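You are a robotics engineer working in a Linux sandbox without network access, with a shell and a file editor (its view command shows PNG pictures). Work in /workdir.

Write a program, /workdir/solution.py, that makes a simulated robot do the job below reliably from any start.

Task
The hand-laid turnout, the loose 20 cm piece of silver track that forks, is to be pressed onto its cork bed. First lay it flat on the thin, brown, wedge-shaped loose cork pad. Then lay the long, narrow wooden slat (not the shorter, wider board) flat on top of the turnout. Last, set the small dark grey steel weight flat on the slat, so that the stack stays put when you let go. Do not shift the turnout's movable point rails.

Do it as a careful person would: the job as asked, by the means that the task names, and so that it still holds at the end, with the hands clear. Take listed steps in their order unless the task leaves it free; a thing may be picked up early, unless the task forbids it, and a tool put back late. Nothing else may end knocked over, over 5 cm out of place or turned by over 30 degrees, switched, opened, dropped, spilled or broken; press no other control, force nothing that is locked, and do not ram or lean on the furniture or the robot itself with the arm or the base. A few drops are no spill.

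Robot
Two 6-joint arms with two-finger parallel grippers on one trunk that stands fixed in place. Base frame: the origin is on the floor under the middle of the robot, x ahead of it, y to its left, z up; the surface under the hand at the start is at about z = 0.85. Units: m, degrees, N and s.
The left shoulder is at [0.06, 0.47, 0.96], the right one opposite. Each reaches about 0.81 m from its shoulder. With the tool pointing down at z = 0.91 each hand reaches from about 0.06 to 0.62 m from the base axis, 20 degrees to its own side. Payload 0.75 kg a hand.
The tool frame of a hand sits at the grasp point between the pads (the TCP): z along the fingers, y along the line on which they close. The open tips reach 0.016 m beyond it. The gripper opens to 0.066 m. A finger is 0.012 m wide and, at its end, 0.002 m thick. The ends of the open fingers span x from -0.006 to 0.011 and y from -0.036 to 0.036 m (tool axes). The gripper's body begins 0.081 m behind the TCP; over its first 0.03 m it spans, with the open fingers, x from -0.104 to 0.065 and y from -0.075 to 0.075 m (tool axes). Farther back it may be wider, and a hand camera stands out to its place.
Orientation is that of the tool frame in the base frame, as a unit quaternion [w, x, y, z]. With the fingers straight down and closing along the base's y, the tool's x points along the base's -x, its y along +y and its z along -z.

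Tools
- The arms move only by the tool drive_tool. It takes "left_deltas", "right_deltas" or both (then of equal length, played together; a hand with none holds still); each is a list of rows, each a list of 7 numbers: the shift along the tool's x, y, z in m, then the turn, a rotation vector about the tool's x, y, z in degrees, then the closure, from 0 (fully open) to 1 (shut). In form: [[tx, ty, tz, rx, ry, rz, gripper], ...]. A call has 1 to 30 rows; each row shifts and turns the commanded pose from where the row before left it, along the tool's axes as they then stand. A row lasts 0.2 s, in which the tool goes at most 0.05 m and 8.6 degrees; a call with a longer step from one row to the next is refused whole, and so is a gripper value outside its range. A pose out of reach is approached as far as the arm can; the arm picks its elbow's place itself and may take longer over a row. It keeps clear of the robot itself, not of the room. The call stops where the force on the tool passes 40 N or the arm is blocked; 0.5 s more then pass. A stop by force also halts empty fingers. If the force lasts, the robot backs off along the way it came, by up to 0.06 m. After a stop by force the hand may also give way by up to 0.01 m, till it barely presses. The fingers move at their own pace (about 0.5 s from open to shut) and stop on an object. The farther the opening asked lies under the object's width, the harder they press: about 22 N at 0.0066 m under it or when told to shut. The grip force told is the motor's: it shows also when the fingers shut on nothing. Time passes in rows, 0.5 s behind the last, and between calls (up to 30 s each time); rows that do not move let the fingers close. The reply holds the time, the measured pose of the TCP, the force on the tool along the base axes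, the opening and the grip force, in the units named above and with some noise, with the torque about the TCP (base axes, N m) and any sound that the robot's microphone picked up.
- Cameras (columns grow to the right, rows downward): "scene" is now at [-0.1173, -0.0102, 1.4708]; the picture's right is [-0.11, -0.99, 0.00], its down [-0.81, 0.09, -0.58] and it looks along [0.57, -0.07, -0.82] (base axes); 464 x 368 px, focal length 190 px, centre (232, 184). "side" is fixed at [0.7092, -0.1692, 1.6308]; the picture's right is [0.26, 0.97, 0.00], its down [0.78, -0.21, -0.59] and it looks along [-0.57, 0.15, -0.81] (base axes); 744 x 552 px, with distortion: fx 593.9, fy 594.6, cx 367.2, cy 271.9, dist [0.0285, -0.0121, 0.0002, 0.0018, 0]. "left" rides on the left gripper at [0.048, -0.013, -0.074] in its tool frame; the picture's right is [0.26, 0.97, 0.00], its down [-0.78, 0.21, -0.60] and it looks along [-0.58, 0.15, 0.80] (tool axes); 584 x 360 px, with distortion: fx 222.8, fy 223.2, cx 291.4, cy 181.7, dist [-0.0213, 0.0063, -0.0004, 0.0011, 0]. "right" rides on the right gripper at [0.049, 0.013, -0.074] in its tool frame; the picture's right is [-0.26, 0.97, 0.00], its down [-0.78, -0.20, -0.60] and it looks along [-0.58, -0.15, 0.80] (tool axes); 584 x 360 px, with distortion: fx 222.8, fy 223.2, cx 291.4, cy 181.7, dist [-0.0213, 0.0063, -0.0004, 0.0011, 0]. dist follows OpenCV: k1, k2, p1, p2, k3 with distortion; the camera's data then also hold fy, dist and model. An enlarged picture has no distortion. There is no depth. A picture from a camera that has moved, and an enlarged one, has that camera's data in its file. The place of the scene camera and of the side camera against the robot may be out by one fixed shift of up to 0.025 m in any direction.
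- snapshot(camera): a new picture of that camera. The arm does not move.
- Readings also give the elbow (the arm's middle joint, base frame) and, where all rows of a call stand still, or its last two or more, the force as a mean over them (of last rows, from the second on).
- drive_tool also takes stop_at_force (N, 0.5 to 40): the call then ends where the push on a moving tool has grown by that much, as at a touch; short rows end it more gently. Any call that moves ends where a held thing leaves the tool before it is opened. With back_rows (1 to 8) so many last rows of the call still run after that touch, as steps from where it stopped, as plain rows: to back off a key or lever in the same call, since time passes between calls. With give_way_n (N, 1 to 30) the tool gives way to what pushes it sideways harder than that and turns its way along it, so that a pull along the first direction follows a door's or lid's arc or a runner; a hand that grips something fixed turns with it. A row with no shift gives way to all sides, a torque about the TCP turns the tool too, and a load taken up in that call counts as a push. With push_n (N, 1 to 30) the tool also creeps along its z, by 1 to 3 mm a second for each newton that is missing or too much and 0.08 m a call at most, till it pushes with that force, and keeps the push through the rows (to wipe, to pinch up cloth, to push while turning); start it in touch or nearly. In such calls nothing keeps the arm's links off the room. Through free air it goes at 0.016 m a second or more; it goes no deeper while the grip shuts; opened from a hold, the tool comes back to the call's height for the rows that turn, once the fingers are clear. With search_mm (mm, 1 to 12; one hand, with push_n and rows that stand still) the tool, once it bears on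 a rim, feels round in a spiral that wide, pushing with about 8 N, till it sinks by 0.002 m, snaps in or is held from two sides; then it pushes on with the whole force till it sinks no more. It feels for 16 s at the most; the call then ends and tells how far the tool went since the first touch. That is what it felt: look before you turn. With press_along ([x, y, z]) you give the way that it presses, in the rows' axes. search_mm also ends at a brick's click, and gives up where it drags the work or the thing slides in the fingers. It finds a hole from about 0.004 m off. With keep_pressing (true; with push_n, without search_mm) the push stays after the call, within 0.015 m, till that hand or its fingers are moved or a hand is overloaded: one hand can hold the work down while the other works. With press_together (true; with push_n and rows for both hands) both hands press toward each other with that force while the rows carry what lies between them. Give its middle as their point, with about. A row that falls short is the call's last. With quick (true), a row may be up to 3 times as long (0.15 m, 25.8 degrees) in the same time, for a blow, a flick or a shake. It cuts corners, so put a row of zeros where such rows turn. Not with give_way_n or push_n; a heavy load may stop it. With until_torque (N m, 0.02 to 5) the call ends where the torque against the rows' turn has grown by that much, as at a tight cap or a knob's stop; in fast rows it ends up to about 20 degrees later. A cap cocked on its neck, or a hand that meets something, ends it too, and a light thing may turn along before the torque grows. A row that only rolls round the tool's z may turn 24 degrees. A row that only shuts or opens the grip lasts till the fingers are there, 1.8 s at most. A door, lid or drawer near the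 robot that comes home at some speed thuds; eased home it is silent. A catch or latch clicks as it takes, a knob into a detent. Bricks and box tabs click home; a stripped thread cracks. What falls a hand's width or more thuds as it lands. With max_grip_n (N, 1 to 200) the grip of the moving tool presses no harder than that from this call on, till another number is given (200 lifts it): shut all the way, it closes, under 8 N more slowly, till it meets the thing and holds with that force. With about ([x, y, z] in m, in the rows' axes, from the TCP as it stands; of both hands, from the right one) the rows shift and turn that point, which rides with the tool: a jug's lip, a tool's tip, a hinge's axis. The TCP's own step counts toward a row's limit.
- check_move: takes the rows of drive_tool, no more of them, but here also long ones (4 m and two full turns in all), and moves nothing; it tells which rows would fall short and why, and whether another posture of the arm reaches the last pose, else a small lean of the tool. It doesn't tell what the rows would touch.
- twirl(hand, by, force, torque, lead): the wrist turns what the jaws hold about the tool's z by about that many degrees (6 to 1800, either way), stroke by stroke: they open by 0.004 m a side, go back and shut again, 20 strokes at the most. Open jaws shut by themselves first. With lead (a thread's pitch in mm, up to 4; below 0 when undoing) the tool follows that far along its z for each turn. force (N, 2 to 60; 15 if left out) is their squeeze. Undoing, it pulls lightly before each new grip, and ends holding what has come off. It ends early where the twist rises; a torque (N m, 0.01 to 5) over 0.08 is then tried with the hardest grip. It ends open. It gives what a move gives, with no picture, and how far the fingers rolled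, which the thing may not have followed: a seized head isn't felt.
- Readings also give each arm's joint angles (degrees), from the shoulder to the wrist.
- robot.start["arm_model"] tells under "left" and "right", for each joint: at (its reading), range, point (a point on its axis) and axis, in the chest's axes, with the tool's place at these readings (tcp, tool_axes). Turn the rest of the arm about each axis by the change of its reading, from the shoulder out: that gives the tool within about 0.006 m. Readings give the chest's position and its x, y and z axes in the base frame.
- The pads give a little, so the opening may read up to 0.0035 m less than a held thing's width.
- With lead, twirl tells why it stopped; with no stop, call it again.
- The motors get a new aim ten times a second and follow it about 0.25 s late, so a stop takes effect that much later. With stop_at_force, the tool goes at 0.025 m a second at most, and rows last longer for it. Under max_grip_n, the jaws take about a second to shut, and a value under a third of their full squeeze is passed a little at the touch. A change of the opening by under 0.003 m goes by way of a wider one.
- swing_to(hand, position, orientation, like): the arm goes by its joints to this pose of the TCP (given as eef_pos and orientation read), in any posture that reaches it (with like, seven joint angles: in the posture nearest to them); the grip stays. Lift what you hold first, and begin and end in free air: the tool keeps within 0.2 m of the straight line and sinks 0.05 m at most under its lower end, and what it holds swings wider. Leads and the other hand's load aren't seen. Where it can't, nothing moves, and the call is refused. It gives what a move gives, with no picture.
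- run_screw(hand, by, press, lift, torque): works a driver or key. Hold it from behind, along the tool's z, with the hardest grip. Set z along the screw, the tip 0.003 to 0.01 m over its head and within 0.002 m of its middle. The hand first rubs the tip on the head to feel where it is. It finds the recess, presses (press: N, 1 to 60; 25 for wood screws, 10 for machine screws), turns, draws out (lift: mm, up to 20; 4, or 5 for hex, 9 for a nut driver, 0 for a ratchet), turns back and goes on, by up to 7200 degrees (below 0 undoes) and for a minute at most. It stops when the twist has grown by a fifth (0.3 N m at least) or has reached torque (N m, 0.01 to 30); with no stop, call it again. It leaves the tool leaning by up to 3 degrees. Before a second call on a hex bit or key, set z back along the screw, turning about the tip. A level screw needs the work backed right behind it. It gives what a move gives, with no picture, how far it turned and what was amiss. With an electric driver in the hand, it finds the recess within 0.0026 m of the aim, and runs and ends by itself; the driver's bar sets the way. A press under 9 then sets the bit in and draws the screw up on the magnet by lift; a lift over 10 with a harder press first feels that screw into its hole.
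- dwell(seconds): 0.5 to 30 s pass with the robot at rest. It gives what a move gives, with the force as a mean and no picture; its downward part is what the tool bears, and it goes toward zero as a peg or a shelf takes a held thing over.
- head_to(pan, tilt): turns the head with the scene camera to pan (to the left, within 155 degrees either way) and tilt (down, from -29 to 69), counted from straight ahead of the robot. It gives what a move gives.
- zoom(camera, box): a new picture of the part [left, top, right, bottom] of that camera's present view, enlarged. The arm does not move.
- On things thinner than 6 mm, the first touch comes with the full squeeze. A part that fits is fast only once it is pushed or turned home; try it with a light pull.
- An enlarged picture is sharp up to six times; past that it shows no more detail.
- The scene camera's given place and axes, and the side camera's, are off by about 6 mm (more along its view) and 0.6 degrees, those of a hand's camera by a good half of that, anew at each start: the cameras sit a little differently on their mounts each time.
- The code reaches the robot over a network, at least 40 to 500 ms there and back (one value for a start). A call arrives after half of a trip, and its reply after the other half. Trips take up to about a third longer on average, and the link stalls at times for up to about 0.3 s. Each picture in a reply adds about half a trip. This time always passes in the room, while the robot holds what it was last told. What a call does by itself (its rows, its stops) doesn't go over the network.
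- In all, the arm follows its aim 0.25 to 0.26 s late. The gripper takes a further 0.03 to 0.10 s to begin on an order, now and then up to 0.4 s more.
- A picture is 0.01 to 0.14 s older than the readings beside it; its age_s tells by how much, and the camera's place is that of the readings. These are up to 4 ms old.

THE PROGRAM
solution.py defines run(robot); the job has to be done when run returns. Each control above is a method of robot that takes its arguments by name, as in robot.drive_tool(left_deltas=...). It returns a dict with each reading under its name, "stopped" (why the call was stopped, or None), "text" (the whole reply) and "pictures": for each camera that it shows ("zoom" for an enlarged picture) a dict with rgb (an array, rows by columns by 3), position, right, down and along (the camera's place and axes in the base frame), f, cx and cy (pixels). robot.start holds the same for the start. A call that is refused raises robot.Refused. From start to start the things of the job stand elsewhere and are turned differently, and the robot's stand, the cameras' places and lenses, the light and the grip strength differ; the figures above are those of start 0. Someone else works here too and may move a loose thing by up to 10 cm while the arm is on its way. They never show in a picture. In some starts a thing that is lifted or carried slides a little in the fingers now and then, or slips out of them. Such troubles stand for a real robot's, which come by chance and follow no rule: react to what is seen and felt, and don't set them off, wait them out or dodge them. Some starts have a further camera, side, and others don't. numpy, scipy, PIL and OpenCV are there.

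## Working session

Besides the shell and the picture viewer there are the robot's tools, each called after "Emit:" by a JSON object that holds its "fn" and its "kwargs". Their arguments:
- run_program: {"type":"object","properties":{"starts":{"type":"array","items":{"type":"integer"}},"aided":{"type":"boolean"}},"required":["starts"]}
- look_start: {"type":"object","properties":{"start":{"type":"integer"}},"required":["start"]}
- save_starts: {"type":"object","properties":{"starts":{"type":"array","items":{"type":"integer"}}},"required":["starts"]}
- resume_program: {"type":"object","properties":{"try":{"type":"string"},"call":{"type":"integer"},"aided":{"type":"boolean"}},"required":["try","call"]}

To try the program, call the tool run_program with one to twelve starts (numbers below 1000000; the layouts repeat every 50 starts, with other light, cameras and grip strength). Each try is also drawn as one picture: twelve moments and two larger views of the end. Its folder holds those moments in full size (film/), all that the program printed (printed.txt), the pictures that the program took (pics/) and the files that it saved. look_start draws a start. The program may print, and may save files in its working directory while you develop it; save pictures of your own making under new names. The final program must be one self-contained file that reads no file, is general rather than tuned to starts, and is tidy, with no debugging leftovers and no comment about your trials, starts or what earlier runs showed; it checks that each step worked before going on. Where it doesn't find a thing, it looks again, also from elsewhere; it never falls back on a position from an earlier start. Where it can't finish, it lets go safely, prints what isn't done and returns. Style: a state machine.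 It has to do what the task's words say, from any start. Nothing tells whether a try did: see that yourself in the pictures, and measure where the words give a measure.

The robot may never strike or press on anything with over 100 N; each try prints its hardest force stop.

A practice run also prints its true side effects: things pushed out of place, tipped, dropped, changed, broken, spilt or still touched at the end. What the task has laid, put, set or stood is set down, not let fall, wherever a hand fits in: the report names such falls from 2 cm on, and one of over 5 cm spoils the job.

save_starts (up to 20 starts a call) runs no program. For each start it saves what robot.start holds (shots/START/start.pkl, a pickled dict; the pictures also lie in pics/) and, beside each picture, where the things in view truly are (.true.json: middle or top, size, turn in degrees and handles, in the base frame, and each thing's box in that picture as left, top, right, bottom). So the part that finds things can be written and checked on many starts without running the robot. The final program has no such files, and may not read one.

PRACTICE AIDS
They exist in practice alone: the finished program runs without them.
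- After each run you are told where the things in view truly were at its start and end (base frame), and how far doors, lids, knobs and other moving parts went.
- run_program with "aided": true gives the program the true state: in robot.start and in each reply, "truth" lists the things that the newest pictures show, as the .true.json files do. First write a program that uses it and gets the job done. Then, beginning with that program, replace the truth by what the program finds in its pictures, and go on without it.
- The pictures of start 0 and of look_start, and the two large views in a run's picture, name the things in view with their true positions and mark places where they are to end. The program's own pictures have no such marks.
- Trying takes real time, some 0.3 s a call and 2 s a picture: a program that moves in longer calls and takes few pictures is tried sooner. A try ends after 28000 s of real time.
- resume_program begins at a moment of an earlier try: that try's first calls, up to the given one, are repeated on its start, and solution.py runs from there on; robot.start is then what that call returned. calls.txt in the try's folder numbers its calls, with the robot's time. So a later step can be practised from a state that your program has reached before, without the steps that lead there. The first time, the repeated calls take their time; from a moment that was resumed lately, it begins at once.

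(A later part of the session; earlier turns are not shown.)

```bash
cd /workdir; cat src/b_arm.py
```

```text
# ---------------------------------------------------------------- arms

class Trouble(Exception):
    """A step did not work out; the job goes on from a fresh look at the bench."""


class Chain:
    """The kinematics of one arm, in its six moving joints (degrees)."""

    JOINTS = [0, 1, 3, 4, 5, 6]

    def __init__(self, model, chest):
        self.rest = np.array(model["at"])[self.JOINTS]
        self.limits = np.array(model["range"])[self.JOINTS]
        self.points = carry(chest, model["point"])[self.JOINTS]
        axes = np.array(model["axis"])[self.JOINTS] @ chest[:3, :3].T
        self.axes = axes / np.linalg.norm(axes, axis=1)[:, None]
        self.tool = chest @ pose(model["tcp"], Rotation.from_matrix(np.array(model["tool_axes"]).T).as_matrix())

    def _links(self, joints):
        links = [np.eye(4)]
        for axis, point, angle in zip(self.axes, self.points, joints - self.rest):
            rotation = turn(axis * angle)
            links.append(links[-1] @ pose(point - rotation @ point, rotation))
        return links

    def forward(self, joints):
        return self._links(joints)[-1] @ self.tool

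    def solve(self, target, joints):
        """The joints nearest to the given ones that reach the target, or come as near as they can."""
        joints = np.array(joints, float)
        for _ in range(30):
            links = self._links(joints)
            tool = links[-1] @ self.tool
            shift, spin = gap(tool, target)
            if np.abs(shift).max() < 1e-5 and np.abs(spin).max() < 2e-3:
                break
            axes = np.array([link[:3, :3] @ axis for link, axis in zip(links, self.axes)])
            levers = tool[:3, 3] - [carry(link, point) for link, point in zip(links, self.points)]
            jacobian = np.vstack([np.cross(axes, levers).T, axes.T])
            error = np.append(np.degrees(shift), spin)
            step = np.linalg.solve(jacobian.T @ jacobian + 1e-6 * np.eye(6), jacobian.T @ error)
            joints += step * min(1, 25 / np.abs(step).max())
            joints[2] = max(joints[2], 19)
        return joints


class Arm:
    """One arm, steered by where its hand truly is on the bench map.

    Each picture of the hand's camera refines the model of the joints' offsets. Friction holds
    each joint back by a lag that depends on the way it turns; the commands lead by that lag.
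    """

    MODEL_SPREAD = np.array([2.0] * 6 + [0.001] * 3 + [0.3] * 3 + [0.015, 0.015, 0.003] + [0.3, 0.3, 0.6])
    LAG = np.array([[-0.15, 0.28, -0.03, -0.1, -0.3, -0.15],       # of a joint that turns up
                    [0.15, 2.45, 0.85, 0.1, 0.22, 0.15]])          # of one that turns down
    DEAD_BAND = np.array([0.08, 0.25, 0.15, 0.2, 0.2, 0.3])        # no joint is reversed for less
    # From shoulder to wrist. The straighter the arm, the sooner its friction reads as a force that stops it.
    EASY_STRETCH, SAFE_STRETCH, FULL_STRETCH = 0.555, 0.586, 0.599

    def __init__(self, robot, side):
        start = robot.start
        self.robot, self.side = robot, side
        self.chain = Chain(start["arm_model"][side],
                           pose(start["chest position"], np.array(start["chest axes"]).T))
        self.shoulder = self.chain.points[1]
        self.lag, self.drift, self.way = self.LAG, np.zeros((2, 6)), np.zeros(6)
        self.asked_opening, self.easy_stretch = FULL_OPENING, self.EASY_STRETCH
        self.sightings = []
        self.model, self.nudge = np.zeros(18), np.eye(4)
        self._read(start)
        self.aim = self.joints.copy()
        view = View(start["pictures"][side])
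        view.pose = inverse(self.reading) @ view.pose
        view.fit_fingers(self.opening)
        self.mount = view.pose

    def _read(self, reply):
        w, x, y, z = reply[self.side + "_orientation"]
        self.reading = pose(reply[self.side + "_eef_pos"], Rotation.from_quat([x, y, z, w]).as_matrix())
        self.joints = self.chain.solve(self.reading, np.array(reply[self.side + "_joint angles"])[Chain.JOINTS])
        self.opening = reply[self.side + "_gripper_width"]
        self.grip_force = reply[self.side + "_grasp_force"]
        self.bears = reply[self.side + "_ft_force"][2] > 15     # more than the joints' friction accounts for

    # ---- where the hand is

    @staticmethod
    def _frames(model):
        """The map's pose against the robot and the camera's against its drawn place."""
        middle = np.array([0.35, 0, BENCH_Z])
        rotation = turn(model[15:18])
        return pose(middle + model[12:15] - rotation @ middle, rotation), pose(model[6:9], turn(model[9:12]))

    def _predict(self, model, joints):
        outer, inner = self._frames(model)
        return outer @ self.chain.forward(joints + model[:6]) @ inner

    @property
    def hand(self):
        return self.nudge @ self._predict(self.model, self.joints)

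    def joints_for(self, hand, near):
        outer, inner = self._frames(self.model)
        target = inverse(self.nudge @ outer) @ hand @ inverse(inner)
        return self.chain.solve(target, near + self.model[:6]) - self.model[:6]

    def learn(self, view, joints):
        """Takes in a registered picture of the hand's camera, made at these joints."""
        hand = view.pose @ inverse(self.mount)
        self.sightings = [sighting for sighting in self.sightings[-11:]
                          if np.abs(sighting[0] - joints).max() > 3] + [(joints, hand)]

        def misfit(scaled):
            gaps = [gap(self._predict(scaled * self.MODEL_SPREAD, at), seen) for at, seen in self.sightings]
            return np.concatenate([scaled] + [np.append(shift / 0.0005, spin / 0.12) for shift, spin in gaps])

        self.model = least_squares(misfit, self.model / self.MODEL_SPREAD, max_nfev=4).x * self.MODEL_SPREAD
        self.nudge = hand @ inverse(self._predict(self.model, joints))

    def look(self, bench, held=None):
        """A picture of the hand's camera with its true pose. `held` are the corners of a load, in the hand's frame."""
        view = View(self.robot.snapshot(camera=self.side)["pictures"][self.side])
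        view.hide_fingers()
        for search in (False, True):
            view.pose = self.hand @ self.mount
            backdrop = view if held is None else view.without(carry(self.hand, held))
            if bench.register(backdrop, search):
                note('   look', *[g * k for g, k in zip(gap(self.hand, backdrop.pose @ inverse(self.mount)), (1e3, 1))], search)
                self.learn(backdrop, self.joints)
                break
            note('   registration failed', search)
        view.pose = self.hand @ self.mount
        return view

    def bearing(self, places):
        """Direction and distance from the shoulder to places on the map, as complex numbers."""
        return places - self._shoulder() @ (1, 1j, 0)

    def _shoulder(self):
        return carry(self.nudge @ self._frames(self.model)[0], self.shoulder)

    def stretch(self, wrists, height):
        """How far from the shoulder the wrist is at these places (complex) and this height."""
        return np.hypot(np.abs(self.bearing(wrists)), height - self._shoulder()[2])

    def within_reach(self, hand):
        """The hand's pose, drawn toward the shoulder as far as it takes to keep the elbow well bent."""
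        wrist = carry(hand, (0, 0, -HAND_LENGTH))
        out = self.bearing(wrist @ (1, 1j, 0))
        reach = np.sqrt((self.easy_stretch + 0.023) ** 2 - (wrist[2] - self._shoulder()[2]) ** 2)
        back = out * min(0, reach / abs(out) - 1)
        return pose((back.real, back.imag, 0)) @ hand

    def leaning(self, hand):
        """The hand's pose, leant about the fingertips toward the shoulder if it is out of reach otherwise."""
        tip = pose(carry(hand, TIP))
        axis = -1j * np.exp(1j * np.angle(self.bearing(tip[:3, 3] @ (1, 1j, 0))))
        for angle in range(13):
            leant = tip @ pose(rotation=turn((angle * axis.real, angle * axis.imag, 0))) @ inverse(tip) @ hand
            wrist = carry(leant, (0, 0, -HAND_LENGTH))
            if self.stretch(wrist @ (1, 1j, 0), wrist[2] + 0.015) < self.SAFE_STRETCH:
                break
        return leant

    # ---- moving

    def _drive(self, aims, **options):
        """Sends one row for each set of commanded joints."""
        rows, last = [], self.chain.forward(self.aim)
        closure = float(np.clip(1 - self.asked_opening / FULL_OPENING, 0, 1))
        for aim in aims:
            goal = self.chain.forward(aim)
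            shift, spin = gap(last, goal)
            count = int(max(np.linalg.norm(shift) / 0.048, np.linalg.norm(spin) / 8.4)) + 1
            for step in [between(last, goal, (k + 1) / count) for k in range(count)]:
                delta = inverse(last) @ step
                rows.append([*map(float, delta[:3, 3]), *map(float, turn_vector(delta[:3, :3])), closure])
                last = step
        for first in range(0, len(rows), 30):
            reply = self.robot.drive_tool(**{self.side + "_deltas": rows[first:first + 30]}, **options)
            self._read(reply)
            if reply["stopped"]:
                self.aim, self.way = self.joints.copy(), np.zeros(6)
                if "force" in reply["stopped"]:
                    self.easy_stretch = max(self.easy_stretch - 0.008, 0.53)
                raise Trouble(f"{self.side} arm: {reply['stopped']}")
        self.aim = aims[-1]

    def _load(self, hand):
        """Each joint's lag against its usual one: the shoulder's grows with the reach."""
        return np.array([1, np.linalg.norm((hand[:3, 3] - self.shoulder)[:2]) / 0.5, 1, 1, 1, 1])

    def _follow(self, hands, free):
        """Leads the hand through the poses, a row each. In free air it also learns the lags."""
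        joints, aim, aims, start = self.joints, self.aim, [], self.hand[:3, 3]
        for hand in hands:
            goal = self.joints_for(hand, joints)
            moving = ((goal - joints) * self.way > 0) | (np.abs(goal - joints) > self.DEAD_BAND)
            self.way = np.where(moving, np.sign(goal - joints), self.way)
            lags = self._load(hand) * self.lag + np.exp(-np.linalg.norm(hand[:3, 3] - start) / 0.02) * self.drift
            aim = np.where(moving, goal - np.where(self.way > 0, *lags), aim)
            joints = np.where(moving, goal, joints)
            aims.append(aim)
        self._drive(aims + aims[-1:])
        if free:
            extra = np.clip(self.joints - self.aim - self._load(self.hand) * self.lag, -0.6, 0.6)
            extra *= [self.way > 0, self.way < 0]
            self.lag, self.drift = self.lag + 0.12 * extra, 0.7 * extra

    def twist(self, hand):
        """How far the hand is turned against the line of the arm; the wrist cannot pass half a turn."""
        return wrap(yaw_of(hand @ FINGERS_DOWN) - np.angle(self.bearing(hand[:3, 3] @ (1, 1j, 0)), deg=True))

    def swing(self, start, goal):
        """The hand's turn about the vertical between two poses, the way round that the wrist allows."""
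        twist = self.twist(goal) - self.twist(start)
        return twist + wrap(yaw_of(goal @ FINGERS_DOWN) - yaw_of(start @ FINGERS_DOWN) - twist)

    def route(self, *goals, step=0.025):
        """The hand's poses on straight ways from one goal to the next."""
        hands = [self.hand]
        for goal in goals:
            start = hands[-1]
            swing = self.swing(start, goal)
            unturned = pose(goal[:3, 3], turn((0, 0, -swing)) @ goal[:3, :3])
            shift, lean = gap(start, unturned)
            count = int(max(np.linalg.norm(shift) / step, np.linalg.norm(lean) / 4, abs(swing) / 7)) + 1
            for share in np.arange(1, count + 1) / count:
                hand = between(start, unturned, share)
                hands.append(pose(hand[:3, 3], turn((0, 0, share * swing)) @ hand[:3, :3]))
        return hands

    def move(self, *goals, step=0.025, free=True):
        self._follow(self.route(*goals, step=step)[1:], free)

    def height_over(self, goal):
        return self.hand[2, 3] - goal[2, 3]

    def settle(self, goal, height):
        """Corrects the hand until it stands over the goal at about this height, or bears on something."""
        for _ in range(6):
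            shift, spin = gap(self.hand, goal)
            now = self.height_over(goal)
            note('   settle', shift * 1e3, spin)
            aligned = np.hypot(*shift[:2]) < 0.0013 and np.abs(spin).max() < 0.7
            if self.bears or aligned and -0.003 < now - height < 0.0015:
                return
            self.move(raised(goal, now - 0.0003 if -0.002 < now - height < 0 else height), step=0.003)
        if np.hypot(*gap(self.hand, goal)[0][:2]) > 0.004:
            raise Trouble(f"the {self.side} hand does not get to its goal")

    def _sink(self, goal, depth):
        """Lowers the hand toward the goal and past it, yielding the height asked for after each small step."""
        height = self.height_over(goal)
        while height > -depth:
            height = min(height, self.height_over(goal)) - np.clip(height / 3, 0.001, 0.004)
            self.move(raised(goal, height), step=0.002, free=height > 0.003)
            note('   down %.1f' % (height * 1e3), gap(goal, self.hand)[0] * 1e3, gap(goal, self.hand)[1])
            yield height

    def lower(self, goal):
        """Lowers the hand until it is at the goal, bears on something, or stalls though asked to go past it."""
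        for height in self._sink(goal, 0.003):
            if self.height_over(goal) < 0.0007 or self.bears or height < min(self.height_over(goal) - 0.003, 0):
                return

    def touch(self, goal, opening):
        """Lowers the hand until it stalls or the fingertips rub, which shows as force in a short closing stroke."""
        self.asked_opening = opening + 0.0035
        for height in self._sink(goal, 0.008):
            if min(height, self.height_over(goal)) < 0.002:
                self.set_opening(opening)
                note('   rub %.1f %.1f' % (self.grip_force, 1e3 * (self.opening - opening)))
                if self.grip_force > 0.9 or height < min(self.height_over(goal) - 0.0036, -0.002):
                    return
                self.asked_opening = opening + 0.0035
        raise Trouble(f"the {self.side} hand finds nothing to land on")

    def upright(self, x, y, z):
        """The hand pointing down, with y counted toward the arm's own side."""
        return pose((x, y if self.side == "left" else -y, z)) @ FINGERS_DOWN

    def park(self):
        """Swings the hand out of the head's view, by its joints."""
        target = self.upright(0.26, 0.37, 1.12)
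        x, y, z, w = Rotation.from_matrix(target[:3, :3]).as_quat()
        like = np.insert(self.chain.solve(target, self.chain.rest), 2, 0)
        self._read(self.robot.swing_to(hand=self.side, position=[float(v) for v in target[:3, 3]],
                                       orientation=[float(v) for v in (w, x, y, z)],
                                       like=[float(v) for v in like]))
        self.aim, self.way = self.chain.solve(target, self.joints), np.zeros(6)

    def set_opening(self, opening, limit=200):
        self.asked_opening = opening
        self._drive([self.aim], max_grip_n=limit)

    def pinch(self, width):
        """Closes slowly, so as not to jolt the thing, and squeezes once it is there. Tells whether it is."""
        for limit in (7, 7, 11, 16):
            self.set_opening(width - 0.005, limit)
            note('   pinch', limit, '%.1f %.1f' % (self.opening * 1e3, self.grip_force))
            if self.opening < width + 0.001:
                break
        if abs(self.opening - width) < 0.003:
            self.set_opening(0)
            note('   squeeze %.1f %.1f' % (self.opening * 1e3, self.grip_force))
        return abs(self.opening - width) < 0.003
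```

```bash
cd /workdir; cat src/c_job.py src/dev.py
```

```text
# ---------------------------------------------------------------- the bench as a whole

class Scene:
    """What the head's camera shows: the map of the bench and the places of the things on it."""

    CLUTTER_HEIGHT = 0.032

    def __init__(self, robot):
        self.robot, self.places, self.earlier = robot, {}, {}
        robot.head_to(pan=0, tilt=52)
        whole = View(robot.snapshot(camera="scene")["pictures"]["scene"])
        size = np.array(whole.log.shape[1::-1]) * whole.focal[0] / 740
        middles = whole.project([(0.37, 0.215, BENCH_Z), (0.37, -0.205, BENCH_Z)])
        self.boxes = [[int(value) for value in (*(middle - size / 2), *(middle + size / 2))] for middle in middles]
        self.tilt, self.rise = np.eye(3), 0.0
        self.photograph()

    def photograph(self):
        self.pictures = [self.robot.zoom(camera="scene", box=box)["pictures"]["zoom"] for box in self.boxes]
        self.earlier, self.places = {**self.earlier, **self.places}, {}
        self._draw_map()

    def _draw_map(self):
        views = [View(picture) for picture in self.pictures]
        for view in views:
            view.pose = pose(view.eye + (0, 0, self.rise), self.tilt @ view.pose[:3, :3])
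        self.bench = BenchMap(views)

    def calibrate(self, hand_views):
        """Corrects the camera's tilt by pictures of the hands' cameras and its height by the things' sizes."""
        equations = [self.bench.register(view, search=True) for view in hand_views]
        self.tilt = turn(camera_tilt([equation for equation in equations if equation]))
        self._draw_map()
        scale = np.mean([shape.apparent_size(self.bench) or 1 for shape in (TURNOUT, SLAT)])
        self.rise = (self.bench.eye[2] - BENCH_Z) * (1 / scale - 1)
        note('calibrated', [e is not None for e in equations], turn_vector(self.tilt), round(scale, 4))
        self._draw_map()

    def locate(self, view):
        """Seeks the things that are still missing in a map, from the top of the stack down."""
        for shape in STACK[::-1]:
            if shape not in self.places:
                self._seek(shape, view)
            if shape in self.places:
                view = view.without(shape.body(self.places[shape], 0.001))

    def _seek(self, shape, view):
        earlier = self.earlier.get(shape)
        note(dump=('known', view, shape.name, earlier))
        place = shape.find(view, [] if earlier is None else [earlier])
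        if place is not None:
            place = self._rest(shape, place, view.eye)
        if earlier is not None:     # within the stack, edges crowd and hide each other: what the hands knew holds
            covered = bool(self.load_on(shape, earlier))
            if place is None:
                place = earlier if covered else None
            elif (covered or earlier[2, 3] > BENCH_Z) and all(np.abs(shape.offset(earlier, place)) < (0.005, 0.0035, 3)):
                place = earlier
        if place is not None:
            self.places[shape] = place

    def _rest(self, shape, place, eye):
        """Slides a place along the line of sight until it rests on the bench or on a thing lower in the stack."""
        def at_level(level):
            sight = eye - (place @ shape.face)[:3, 3]
            x, y, _ = place[:3, 3] + sight * (level - place[2, 3]) / sight[2]
            return level_pose(x, y, level, yaw_of(place))

        for lower in STACK[:STACK.index(shape)][::-1]:
            if lower in self.earlier:
                lifted = at_level(self.earlier[lower][2, 3] + lower.height)
                if all(np.abs(lower.offset(self.earlier[lower], lifted)[:2]) < (lower.length / 2, lower.width / 2)):
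                    return lifted
        return at_level(BENCH_Z)

    def load_on(self, shape, place):
        """The things later in the stack that lie on a thing at this place."""
        return [upper for upper in STACK[STACK.index(shape) + 1:] if upper in self.places
                and overlap(upper.footprint(self.places[upper]), shape.footprint(place))]

    def seat(self, shape):
        """Where a thing belongs: centred on the one before it in the stack."""
        return self.places[below(shape)] @ pose((0, 0, below(shape).height))

    def _seated(self, shape):
        """Whether a thing is seen on its seat. One that already bears a load is given more leeway."""
        if shape not in self.places or below(shape) not in self.places:
            return False
        place = self.places[shape]
        leeway = np.array([0.014, 0.0045, 12 if shape is WEIGHT else 4]) * (1.4 if self.load_on(shape, place) else 1)
        return all(np.abs(shape.offset(self.seat(shape), place)) < leeway)

    def unseated(self):
        """The things from the first one on that is not seen to lie on its seat."""
        return next((STACK[index:] for index in range(1, len(STACK)) if not self._seated(STACK[index])), ())

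    def _clutter(self, size):
        """Where the map shows something other than bare wood or the job's things, at least `size` mm thick."""
        mask = shrink(grow(~self.bench.wood, 4), 4) & self.bench.clear
        for shape, place in self.places.items():
            mask &= ~self.bench.covered_by(shape.body(place, 0.007))
        return grow(shrink(mask, size // 2), size // 2 - 2)

    def room(self, moved):
        """A function that tells how far places (complex) are from the bench's edge and from all but one thing."""
        bench = self.bench
        taken = self._clutter(8) | ~bench.clear
        for shape, place in self.places.items():
            if shape is not moved:
                taken |= bench.covered_by(shape.footprint(place, 0.002))
        if moved is not TURNOUT:
            taken |= bench.covered_by(TURNOUT.footprint(self.seat(TURNOUT)))
        return bench.distance_to(taken)

    def highest_under(self, moved, way):
        """The level of the highest top that a thing passes over on its way through these places."""
        level, clutter = BENCH_Z, self._clutter(22)
        for place in way:
            swept = moved.footprint(raised(place, BENCH_Z - place[2, 3]), 0.012)
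            if clutter[self.bench.covered_by(swept)].any():
                return BENCH_Z + self.CLUTTER_HEIGHT
            for shape, other in self.places.items():
                if shape is not moved and overlap(swept, shape.footprint(other)):
                    level = max(level, other[2, 3] + shape.height)
        return level


# ---------------------------------------------------------------- planning

def flat(place):
    """A place as a position and a heading, both complex."""
    return place[:3, 3] @ (1, 1j, 0), np.exp(1j * np.radians(yaw_of(place)))


class Grip:
    """How a hand takes a thing: at which of its holds, which way round, and leaning by how much."""

    def __init__(self, arm, shape, hold, flip, pitch):
        self.arm, self.shape, self.flip, self.pitch = arm, shape, flip, pitch
        self.frame, self.width = hold
        self.offset = self.frame[0, 3]
        self.drags = shape is TURNOUT and pitch != 0    # in leaning fingers it pivots, and its far end stays down
        self.key = (arm.side, shape.name, self.offset, flip, pitch)

    @classmethod
    def choices(cls, arms, shape):
        return [cls(arm, shape, hold, flip, pitch) for arm in arms for hold in shape.holds
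                for flip in (0, 180) for pitch in (0, -8, 8, -16, 16, -24, 24)]

    def hand(self, place):
        """The hand's pose on the thing: fingertips level with its underside, or higher on the tall weight."""
        height = 0.0043 * abs(np.sin(np.radians(self.pitch))) + (0.004 if self.shape is WEIGHT else 0)
        lean = pose(rotation=turn((0, -self.pitch, 0)))
        return place @ self.frame @ level_pose(0, 0, height, self.flip) @ lean @ FINGERS_DOWN @ pose(-TIP)

    def cost(self, start, goal, gain=0.0):
        """How awkward it is to carry the thing between flat places (also arrays of them); infinite if impossible.

        `gain` is the reach that the hand may add at the goal by leaning.
        """
        pitch, length = np.radians(self.pitch), HAND_LENGTH + TIP[2]
        height = BENCH_Z + 0.025 + length * np.cos(pitch)
        tips = [position + self.offset * heading for position, heading in (start, goal)]
        twists = [np.angle(heading * (-1 if self.flip else 1) / self.arm.bearing(tip))
                  for tip, (_, heading) in zip(tips, (start, goal))]
        twist, swing = np.maximum(np.abs(twists[0]), np.abs(twists[1])), twists[1] - twists[0]
        longest, possible = 0, twist < np.radians(155)
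        for share in np.linspace(0, 1, 5):
            tip = tips[0] + share * (tips[1] - tips[0])
            ahead = np.exp(1j * (np.angle(self.arm.bearing(tip)) + twists[0] + share * swing))
            stretch = self.arm.stretch(tip - length * np.sin(pitch) * ahead, height)
            longest, possible = np.maximum(longest, stretch), possible & (stretch < Arm.FULL_STRETCH + share * gain)
        off_centre = (self.offset - self.shape.holds[0][0][0, 3]) / (0.003 if self.shape is TURNOUT else 0.01)
        cost = ((np.maximum(longest - self.arm.easy_stretch, 0) / 0.013) ** 3 + (self.pitch / 8) ** 2
                + (twist / np.radians(130)) ** 2 + np.abs(swing) / 4 + off_centre ** 2)
        if self.drags:
            cost = cost + 25 + np.abs(tips[1] - tips[0]) / 0.004 + np.abs(np.angle(goal[1] / start[1], deg=True))
        return np.where(possible, cost, np.inf)

    def cost_to_seat(self, start, seat):
        return np.inf + 0 * start[0].real if self.drags else self.cost(start, flat(seat), gain=0.03)

    def crowding(self, place, room):
        """The cost of other things lying where the open fingers come down."""
        position, heading = flat(place)
        fingers = position + heading * (self.offset + np.array([1j, -1j]) * (self.width / 2 + 0.007))
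        return (max(0, 0.01 - room(fingers).min()) / 0.003) ** 2


def free_spots(shape, room):
    """The flat places where a thing can be put down on the bench, and what it costs that some are cramped."""
    xs, ys, yaws = np.meshgrid(np.arange(0.18, 0.5, 0.012), np.arange(-0.25, 0.25, 0.012), np.arange(0, 360, 15))
    positions, headings = (xs + 1j * ys).ravel(), np.exp(1j * np.radians(yaws.ravel()))
    corners = shape.footprint(np.eye(4)) @ (1, 1j, 0)
    outline = np.linspace(corners, np.roll(corners, -1), 12, endpoint=False).ravel()
    frame, width = shape.holds[0]
    fingers = frame[0, 3] + np.array([1j, -1j]) * (width / 2 + 0.008)
    space = room(positions + headings * np.append(outline, fingers)[:, None]).min(0)
    usable = space > 0.008
    return (positions[usable], headings[usable]), (np.maximum(0.025 - space[usable], 0) / 0.01) ** 2


def plan_transfer(scene, arms, shape, aside, failed):
    """The grip, the goal and the purpose of the next carry; grips that have failed before count as worse.

    The goal is the thing's seat if one hand can well bring it there and it is not to go aside,
    else a free spot from where it can be brought there.
    """
    place, room = scene.places[shape], scene.room(shape)
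    grips = Grip.choices(arms, shape)
    seats = [scene.seat(shape if not aside else TURNOUT) @ level_pose(0, 0, 0, flip)
             for flip in range(0, 360, shape.period)]
    taking = {grip: grip.crowding(place, room) + 2 * failed.count(grip.key) for grip in grips}
    options = [(taking[grip] + grip.cost_to_seat(flat(place), seat), grip, seat, "seat")
               for grip in grips for seat in seats if not aside]
    spots, cramped = free_spots(shape, room)
    if len(cramped) and all(cost > 8 for cost, *_ in options):
        onward = np.min([grip.cost_to_seat(spots, seat) for grip in grips for seat in seats], 0)
        detour = 8 + cramped + (np.minimum(onward, 60) if aside else onward)
        detour[np.abs(spots[0] - flat(place)[0]) < 0.02] = np.inf
        for grip in grips:
            costs = taking[grip] + grip.cost(flat(place), spots) + detour
            position, heading = spots[0][costs.argmin()], spots[1][costs.argmin()]
            spot = level_pose(position.real, position.imag, BENCH_Z, np.angle(heading, deg=True))
            options.append((costs.min(), grip, spot, "spot"))
    cost, *plan = min(options, key=lambda option: option[0], default=(np.inf,))
    if np.isinf(cost):
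        raise Trouble(f"no hand can bring the {shape.name} to its place")
    note('PLAN', shape.name, plan[0].arm.side, 'offset', round(plan[0].offset, 3), 'flip', plan[0].flip, 'pitch', plan[0].pitch, plan[2], plan[1][:3, 3], round(yaw_of(plan[1])), 'cost %.1f' % cost)
    return plan


def plan_way(scene, grip, held, end):
    """The cost of the best way to carry a load to a pose of the hand, and the pose at that way's bend.

    The load is to stay over the bench, and the turnout's far end, which may sag, clear of other things.
    """
    arm, start = grip.arm, grip.arm.hand
    first, last, swing = flat(start)[0], flat(end)[0], arm.swing(start, end)
    xs, ys, shares = np.meshgrid(*[np.linspace(-0.12, 0.12, 9)] * 2, np.linspace(0, 1, 5))
    bends, shares = (first + last) / 2 + (xs + 1j * ys).ravel(), shares.ravel()
    hands, turns = [np.vstack([np.linspace(begin, middle, 20), np.linspace(middle, finish, 20)])
                    for begin, middle, finish in ((first, bends, last), (0, shares * swing, swing))]

    def track(point):
        return hands + (point @ (1, 1j, 0) - first) * np.exp(1j * np.radians(turns))

    def length_near(point, distance):
        places = track(carry(start @ held, point))
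        return (np.abs(np.diff(places, axis=0)) * (distance(places[1:]) < 0.012)).sum(0)

    cost = np.abs(bends - first) + np.abs(last - bends) + 0.02 * np.abs(shares - 0.5)
    cost += 20 * length_near((0, 0, 0), scene.bench.distance_to(~scene.bench.clear))
    if grip.shape is TURNOUT:
        room = scene.room(TURNOUT)
        cost += 3 * sum(length_near((0.095, side, 0), room) for side in (-0.014, 0.014))
    wrist = carry(start, (0, 0, -HAND_LENGTH))
    stretch = arm.stretch(track(wrist), wrist[2])
    cost += 100 * np.maximum(stretch.max(0) - max(arm.easy_stretch + 0.02, stretch[[0, -1]].max()), 0)
    twists = arm.twist(start) + turns - np.angle(arm.bearing(hands) / arm.bearing(first), deg=True)
    cost += np.maximum(np.abs(twists).max(0) - 160, 0)
    bend, share = bends[cost.argmin()], shares[cost.argmin()]
    note('   way %.2f direct %.2f' % (cost.min(), cost[len(cost) // 2]), np.round(1e3 * (bend - (first + last) / 2)), share)
    return cost.min(), pose((bend.real, bend.imag, start[2, 3]), turn((0, 0, share * swing)) @ start[:3, :3])


# ---------------------------------------------------------------- the job

class Job:
    """A state machine: each state is a method that returns the next one."""

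    MAX_TROUBLES, MAX_CARRIES = 8, 16
    CLEARANCE = 0.024                       # under a load, which may sag or slide in the fingers
    HIGHEST_CARRY = BENCH_Z + 0.045
    SHORT_BY = {TURNOUT: 0, SLAT: 0.003, WEIGHT: 0.002}
    LOOKOUTS = ((0.42, 0.22), (0.42, 0.05), (0.3, 0.05), (0.3, 0.22))

    def __init__(self, robot):
        self.robot = robot
        self.arms = [Arm(robot, side) for side in ("left", "right")]
        self.first_views = [(View(robot.start["pictures"][arm.side]), arm.joints) for arm in self.arms]
        self.scene = None
        self.grip = self.goal = None        # of the carry under way
        self.purpose = None                 # of that carry: "seat", "spot" or "back"
        self.held = None                    # the thing's pose in the hand's frame
        self.failed = []                    # the keys of the grips that ended in trouble
        self.doubted = {}                   # places at which a hand's camera has missed a thing
        self.troubles = self.carries = 0

    def run(self):
        state = self.prepare
        while state:
            note(state.__name__)
            try:
                state = state()
            except (Trouble, self.robot.Refused, cv2.error, np.linalg.LinAlgError) as trouble:
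                print(f"{state.__name__}: {trouble}")
                note('TROUBLE', trouble)
                self.troubles += 1
                self.failed += [self.grip.key] if self.grip else []
                state = self.recover if self.troubles < 2 * self.MAX_TROUBLES else self.report

    # ---- states

    def prepare(self):
        """Clears the head's view, maps the bench and ties the arms to that map."""
        for arm in self.arms:
            arm.park()
        self.scene = Scene(self.robot)
        self.scene.calibrate([view for view, _ in self.first_views])
        for arm, (view, joints) in zip(self.arms, self.first_views):
            if self.scene.bench.register(view, search=True):
                arm.learn(view, joints)
        return self.survey

    def survey(self):
        """Finds all things anew, with the hands clear."""
        self.scene.photograph()
        self.scene.locate(self.scene.bench)
        if self.troubles > self.MAX_TROUBLES or self.carries > self.MAX_CARRIES or not self.scene.unseated():
            return self.report
        return self.look_around if self.missing() else self.decide

    def look_around(self):
        """Seeks what the head's camera misses with the hands' cameras."""
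        for arm in self.arms:
            for x, y in self.LOOKOUTS:
                if self.missing():
                    arm.move(arm.within_reach(arm.upright(x, y, BENCH_Z + 0.16)), step=0.04)
                    self.scene.locate(BenchMap([arm.look(self.scene.bench)]))
            arm.park()
        if self.missing():
            raise Trouble("not found: " + ", ".join(self.missing()))
        return self.decide if self.scene.unseated() else self.report

    def decide(self):
        """Plans the next carry: the lowest thing that is not on its seat, or first what is in its way."""
        scene = self.scene
        shape, *later = scene.unseated()
        in_the_way = scene.load_on(shape, scene.places[shape]) + [
            other for other in later
            if overlap(other.footprint(scene.places[other], 0.008), shape.footprint(scene.seat(shape)))]
        shape = max(in_the_way, key=STACK.index, default=shape)
        # Fingers that take the turnout off the pad may drag the pad, so that has to be seen bare again.
        aside = bool(in_the_way) or shape is TURNOUT and shape in scene.load_on(PAD, scene.places[PAD])
        self.grip, self.goal, self.purpose = plan_transfer(scene, self.arms, shape, aside, self.failed)
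        self.carries += 1
        return self.approach

    def approach(self):
        """Brings the open fingers down over the thing, looking twice whether it is still there."""
        grip, arm, shape = self.grip, self.grip.arm, self.grip.shape
        arm.asked_opening = grip.width + 0.016
        arm.move(arm.within_reach(raised(grip.hand(self.scene.places[shape]), 0.085)), step=0.04)
        hand = grip.hand(self.confirm(shape))
        clear = 0.024 if shape is WEIGHT else 0.009
        arm.move(raised(hand, clear + 0.025), raised(hand, clear + 0.005), step=0.012)
        arm.settle(grip.hand(self.confirm(shape)), clear)
        return self.grasp

    def grasp(self):
        """Takes the thing by its sides; the thin ones need the fingertips down on what they lie on."""
        grip, arm, shape = self.grip, self.grip.arm, self.grip.shape
        place = self.scene.places[shape]
        hand = grip.hand(place)
        if shape is TURNOUT or shape is SLAT and place[2, 3] == BENCH_Z:
            arm.touch(hand, grip.width + 0.008)
        else:
            arm.lower(hand)
        if not arm.pinch(grip.width):
            raise Trouble(f"the {shape.name} is not properly between the fingers")
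        note('   grasped', gap(hand, arm.hand)[0] * 1e3, gap(hand, arm.hand)[1])
        along, _, up = carry(inverse(place), arm.hand[:3, 3]) - carry(inverse(place), hand[:3, 3])
        self.held = inverse(hand) @ place @ pose((-along, 0, -up))
        arm.move(raised(arm.hand, 0.008), raised(arm.hand, self.CLEARANCE), step=0.008)
        self.check_load()
        return self.transport

    def transport(self):
        """Carries the thing over its goal. It stops beside a seat first, to see the support."""
        arm, shape = self.grip.arm, self.grip.shape
        if self.purpose == "seat":
            above = raised(self.goal @ inverse(self.held), 0.03)
            sides = [pose(self.goal[:3, :3] @ (0, side, 0) + above[:3, :3] @ (0.025, 0, 0) * (1, 1, 0)) @ above
                     for side in (0.05, -0.05)]
            self.travel(arm.within_reach(min(sides, key=lambda hand: 2 * abs(arm.bearing(flat(hand)[0]))
                                             + plan_way(self.scene, self.grip, self.held, arm.within_reach(hand))[0])))
            on_seat = inverse(self.scene.seat(shape)) @ self.goal
            self.confirm(below(shape), self.check_load())
            self.goal = self.scene.seat(shape) @ on_seat
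        hand = self.hand_at_goal()
        self.travel(hand)
        arm.move(raised(hand, 0.013), step=0.01)
        self.check_load()
        arm.settle(hand, 0.008)
        return self.set_down

    def set_down(self):
        """Lowers the thing onto its goal. Over the turnout it stops just short: rubbing would drag the point rails."""
        arm, shape = self.grip.arm, self.grip.shape
        arm.lower(raised(self.hand_at_goal(), self.SHORT_BY[shape] if self.goal[2, 3] > BENCH_Z else 0))
        landed = arm.hand @ self.held
        note('   landed', gap(self.goal, landed)[0] * 1e3, gap(self.goal, landed)[1])
        self.scene.places[shape] = level_pose(*landed[:2, 3], self.goal[2, 3], yaw_of(landed))
        return self.let_go

    def let_go(self):
        """Opens the fingers a little, draws them straight up and clears the view."""
        arm, self.held = self.grip.arm, None
        arm.set_opening(self.grip.width + 0.012)
        if arm.hand[2, 3] < BENCH_Z + 0.08:
            arm.move(raised(arm.hand, 0.01), raised(arm.hand, 0.03),
                     arm.within_reach(raised(arm.hand, 0.09)), step=0.015)
        arm.park()
        self.grip = None
        return self.survey

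    def recover(self):
        """Puts back what the hand still holds, or puts it down on the spot if that has failed too."""
        if self.grip is None:
            for arm in self.arms:
                arm.park()
            return self.survey if self.scene else self.prepare
        if not self.holding():
            return self.let_go
        if self.purpose != "back":
            self.goal, self.purpose = self.scene.places[self.grip.shape], "back"
            return self.transport
        here = self.grip.arm.hand @ self.held
        self.goal = level_pose(*here[:2, 3], BENCH_Z, yaw_of(here))
        return self.set_down

    def report(self):
        left = self.scene.unseated() if self.scene else STACK[1:]
        for shape in left:
            print(f"Not done: the {shape.name} is not seen lying on the {below(shape).name}.")
        if not left:
            print("Done: turnout on the cork pad, slat on the turnout, weight on the slat.")

    # ---- steps and checks that the states share

    def missing(self):
        return [shape.name for shape in STACK if shape not in self.scene.places]

    def holding(self):
        return self.held is not None and self.grip.arm.opening > self.grip.width - 0.004

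    def hand_at_goal(self):
        return self.grip.arm.leaning(self.goal @ inverse(self.held))

    def travel(self, hand):
        """Carries the load over to the hand's pose, just high enough to clear what lies on the way."""
        arm, shape = self.grip.arm, self.grip.shape
        way = [arm.hand, plan_way(self.scene, self.grip, self.held, hand)[1], hand]
        level = self.scene.highest_under(shape, [step @ self.held for step in arm.route(*way[1:], step=0.015)])
        for index, load in enumerate([step @ self.held for step in way]):
            lift = level + self.CLEARANCE - carry(load, shape.corners)[:, 2].min()
            way[index] = raised(way[index], min(lift, self.HIGHEST_CARRY - load[2, 3]))
        note('   travel', [round(1e3 * ((end @ self.held)[2, 3] - BENCH_Z)) for end in way])
        arm.move(*way, step=0.02)

    def confirm(self, shape, view=None):
        """Makes sure with the hand's camera that a thing still lies where it was; returns its place."""
        view = view or self.grip.arm.look(self.scene.bench)
        known = self.scene.places[shape]
        place, score, share = shape.fit(view, known)
        _, sideways, turned = shape.offset(known, place)
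        note(dump=('confirm', view, shape.name, known))
        note('   confirm', shape.name, shape.offset(known, place) * (1e3, 1e3, 1), 'score %.2f share %.2f' % (score, share))
        if share < 0.1:
            return known
        if score < 0.55:
            seen_again = shape in self.doubted and all(np.abs(shape.offset(self.doubted[shape], known)) < (0.002, 0.0015, 1.5))
            if seen_again and score > 0.25:
                return known
            self.doubted[shape] = known
            raise Trouble(f"the {shape.name} is not where it was")
        if abs(sideways) > 0.002 or abs(turned) > 2.5:
            self.scene.places[shape] = known @ level_pose(0, sideways, 0, turned)
        return self.scene.places[shape]

    def check_load(self):
        """Makes sure that the thing is still in the fingers; returns the hand's picture without it."""
        arm, shape = self.grip.arm, self.grip.shape
        if not self.holding():
            raise Trouble(f"the {shape.name} has slipped out")
        view = arm.look(self.scene.bench, shape.body(self.held, 0.004))
        note(dump=('load', view, shape.name, arm.hand @ self.held, arm.hand))
        if shape is WEIGHT:
            self.held = inverse(arm.hand) @ shape.fit_in_fingers(view, arm.hand @ self.held)
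        return view.without(shape.body(arm.hand @ self.held, 0.002))


import pickle, time, traceback
np.set_printoptions(suppress=True, linewidth=200, precision=2)
CLOCK = [0, 0]
DUMPS = []
def note(*a, dump=None):
    if dump: v = dump[1]; DUMPS.append((CLOCK[0], dump[0], dict(log=v.log.astype(np.float16), clear=v.clear, pose=v.pose, focal=v.focal, centre=v.centre, distortion=v.distortion, **({'colour': v.colour} if hasattr(v, 'colour') else {})), *dump[2:])); return
    open('trace.txt', 'a').write('%3d %5.1f ' % tuple(CLOCK) + ' '.join(map(str, a)) + '\n')
class Recorder:
    def __init__(s, robot):
        s._r = robot; s.start = robot.start; s.Refused = robot.Refused; s.log = [('start', {}, robot.start)]
    def __getattr__(s, name):
        def call(**k):
            o = getattr(s._r, name)(**k); s.log.append((name, k, o)); CLOCK[:] = len(s.log) - 1, o.get('t', CLOCK[1]); return o
        return call
def run(robot):
    robot = Recorder(robot)
    try:
        Job(robot).run()
    except Exception:
        traceback.print_exc(); note(traceback.format_exc())
    finally:
        pickle.dump(robot.log, open('log.pkl', 'wb')); pickle.dump(DUMPS, open('dumps.pkl', 'wb'))
```

```bash
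cd /workdir; cat t56.py; echo ------; cat t57.py; echo -----; cat sm.py; echo ----; cat src/x_inject.py; ls runs | tail -30; ls shots
```

```text
from dv import *
import re,os,copy
def truth_places(run):
    L=load(run); first={}; on=False
    for l in open(f'runs/{run}/trace.txt'):
        on|='survey' in l
        m=re.search(r'find (.*?) \(array\(\[(.*?)\]\), (?:np.float64\()?(-?[\d.]+)',l)
        if on and m and m[1] not in first: x,y,_=map(float,m[2].split(',')); first[m[1]]=(x+1j*y)/1e3+OFF[BY[m[1]]]*np.exp(1j*np.radians(float(m[3])))
    tr={t['name']:t for t in L[0][2]['truth']}
    m=np.array([first[s.name] for s in STACK]); t=np.array([complex(*tr[NAMES[s]]['centre'][:2]) for s in STACK])
    k=np.linalg.lstsq(np.stack([t,np.ones(4)],1),m,rcond=None)[0]
    state=[]; cur={}
    for n,kk,o in L:
        for t in o.get('truth') or []:
            for s in STACK:
                if t['name']==NAMES[s]:
                    yaw=t['yaw']+DYAW[s]+np.angle(k[0],deg=True); p=k[0]*complex(*t['centre'][:2])+k[1]-OFF[s]*np.exp(1j*np.radians(yaw))
                    cur[s]=level_pose(p.real,p.imag,t['centre'][2]-s.height/2,yaw)
        state.append(dict(cur))
    return state
VAR={'base':lambda l:l,'b.7':lambda l:np.log(blur(np.exp(l),.7)),'b1':lambda l:np.log(blur(np.exp(l),1.0)),'b1.3':lambda l:np.log(blur(np.exp(l),1.3))}
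def one(run):
    S=truth_places(run); out=[]; seen=set()
    for d in dumps(run):
        if d[1]!='known': continue
        v,s=d[2:4]
        if v.eye[2]<1.3: continue
        a=S[d[0]]; key=(s.name,tuple(np.round(a[s][:2,3],3)),context(dict(shape=s,all=a)))
        if key in seen: continue
        seen.add(key); r={}
        for n,f in VAR.items():
            w=copy.copy(v); w.log=f(v.log)
            p,sc,sh=s.fit(w,a[s]); ins=np.outer((0.2,0.5,0.8),s.rim)
            col,se=w.sample(carry(p@s.face,np.stack([ins.real,ins.imag,0*ins.real],-1)),blur(w.log,1),w.clear)
            r[n]=(sc-0.15*(1-sh),sh,*((np.median(col[se],0)-w.colour)@HUES if se.sum()>=10 else s.tint),*(s.offset(a[s],p)*(1e3,1e3,1)))
        out.append((run,d[0],s.name,key[2],r))
    return out
if __name__=='__main__':
    from multiprocessing import Pool
    cv2.setNumThreads(1)
    runs=[d[5:] for d in sorted(sum([glob.glob(f'runs/{r}_start*') for r in ('013','015','016','017')],[]))]
    with Pool(2) as p: R=sum(p.map(one,runs),[])
    pickle.dump(R,open('known.pkl','wb'))
------
from dv import *
R=pickle.load(open('known.pkl','rb'))
for s in STACK:
    for ctx in ('free','on','under','onunder'):
        X=[r for r in R if r[2]==s.name and r[3]==ctx]
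        if not X: continue
        print(s.name,ctx,len(X))
        for n in X[0][4]:
            a=np.array([r[4][n] for r in X]); off=np.linalg.norm(a[:,2:5]-s.tint,axis=1)
            print('   %5s score'%n,np.percentile(a[:,0],[0,5,50]).round(2),'tint',np.median(a[:,2:5],0).round(3).tolist(),'off',np.percentile(off,[50,95,100]).round(3).tolist(),'err',a[:,5:].mean(0).round(1),a[:,5:].std(0).round(1))
-----
# one-line summary per try of a run
import sys,glob,pickle,re,numpy as np
N={'hand-laid turnout':'T','cork turnout pad':'P','wooden slat':'S','steel gluing weight':'W'}
for d in sorted(glob.glob(f'runs/{sys.argv[1]}_start*'),key=lambda d:int(d.split('start')[1])):
    try: L=pickle.load(open(d+'/log.pkl','rb'))
    except Exception as e: print(d,'no log'); continue
    cur={}; first={}; bl=[]
    for n,k,o in L:
        for t in o.get('truth') or []:
            cur[t['name']]=t; first.setdefault(t['name'],t)
            if t['name']=='point blades': bl.append(t['now'])
    tr=open(d+'/trace.txt').read(); out=d[5:]+' calls %d carries %d'%(len(L),tr.count('PLAN'))
    if cur:
        g={v:cur[k] for k,v in N.items()}
        def fr(k):
            yaw=g[k]['yaw']+{'T':86.85,'P':3.8}.get(k,0); h=np.exp(1j*np.radians(yaw)); return complex(*g[k]['centre'][:2])-h*{'T':(0.08-7.24j)/1e3,'P':3.81j/1e3}.get(k,0),h
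        for a,b in ('PT','TS','SW'):
            (p,h),(q,h2)=fr(a),fr(b); e=(q-p)/h*1e3; ang=np.angle(h2/h,deg=True); ang=ang if b=='T' else (ang+90)%180-90
            out+=' %s(%.0f %.1f %.0f z%.0f)'%(b,e.real,e.imag,ang,g[b]['centre'][2]*1e3)
        out+=' padmove %.0f blades %s/%s'%(1e3*np.linalg.norm(np.subtract(g['P']['centre'],first['cork turnout pad']['centre'])),bl[-1] if bl else None,max(map(abs,bl)) if bl else None)
    print(out,'|','; '.join(m[0]+' '+m[1][:60] for m in re.findall(r'(\d+)\s+[\d.]+ TROUBLE (.*)',tr)),'| regfail',tr.count('failed True'),'EXC' if 'Traceback' in tr else '')
----

# fault injection (development only)
FLAGS = dict(hide=1, drag=1, askew=1, trouble=2)
_locate = Scene.locate
def locate(self, view):
    _locate(self, view)
    if FLAGS['hide'] and view is self.bench:
        FLAGS['hide'] = 0; note('INJECT hide'); self.places.pop(SLAT, None); self.places.pop(PAD, None)
Scene.locate = locate
_choices = Grip.choices.__func__
_cost = Grip.cost
_plan = plan_transfer
def plan_transfer(scene, arms, shape, aside, failed):
    if shape is TURNOUT and FLAGS['drag']:
        FLAGS['drag'] = 0; note('INJECT drag')
        failed = failed + 100 * [g.key for g in Grip.choices(arms, shape) if abs(g.pitch) < 16]
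    return _plan(scene, arms, shape, aside, failed)
_hand_at_goal = Job.hand_at_goal
def hand_at_goal(self):
    if self.grip.shape is WEIGHT and self.purpose == 'seat':
        arm = self.grip.arm; hand = self.goal @ inverse(self.held); wrist = carry(hand, (0, 0, -HAND_LENGTH))
        arm.SAFE_STRETCH = arm.stretch(wrist @ (1, 1j, 0), wrist[2] + 0.015) - 0.02
        out = _hand_at_goal(self); del arm.SAFE_STRETCH
        note('INJECT lean', gap(hand, out)[1]); return out
    out = _hand_at_goal(self)
    if self.grip.shape is TURNOUT and self.purpose == 'seat' and FLAGS['askew']:
        out = self.goal @ level_pose(0, 0.006, 0, 5) @ inverse(self.held)
    return out
Job.hand_at_goal = hand_at_goal
_let_go = Job.let_go
def let_go(self):
    if self.grip.shape is TURNOUT and self.purpose == 'seat' and self.held is not None and self.holding(): FLAGS['askew'] = 0
    return _let_go(self)
Job.let_go = let_go
_travel = Job.travel
def travel(self, hand):
    if self.grip.shape is SLAT and FLAGS['trouble']:
        FLAGS['trouble'] -= 1
        self.grip.arm.move(pose((-0.01, 0.005, 0)) @ self.grip.arm.hand)
        raise Trouble('INJECT')
    return _travel(self, hand)
Job.travel = travel
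013_start7
013_start8
013_start9
014_start13
014_start3
015_start1
015_start10
015_start16
015_start20
015_start21
015_start23
015_start24
015_start26
015_start28
015_start4
016_start14
016_start15
016_start17
016_start18
016_start19
016_start2
016_start22
016_start25
016_start27
016_start29
016_start6
017_start52
017_start67
017_start75
017_start77
0
1
10
11
12
13
14
15
16
17
18
19
2
20
21
22
23
24
25
26
27
28
29
3
4
5
6
7
8
9
```

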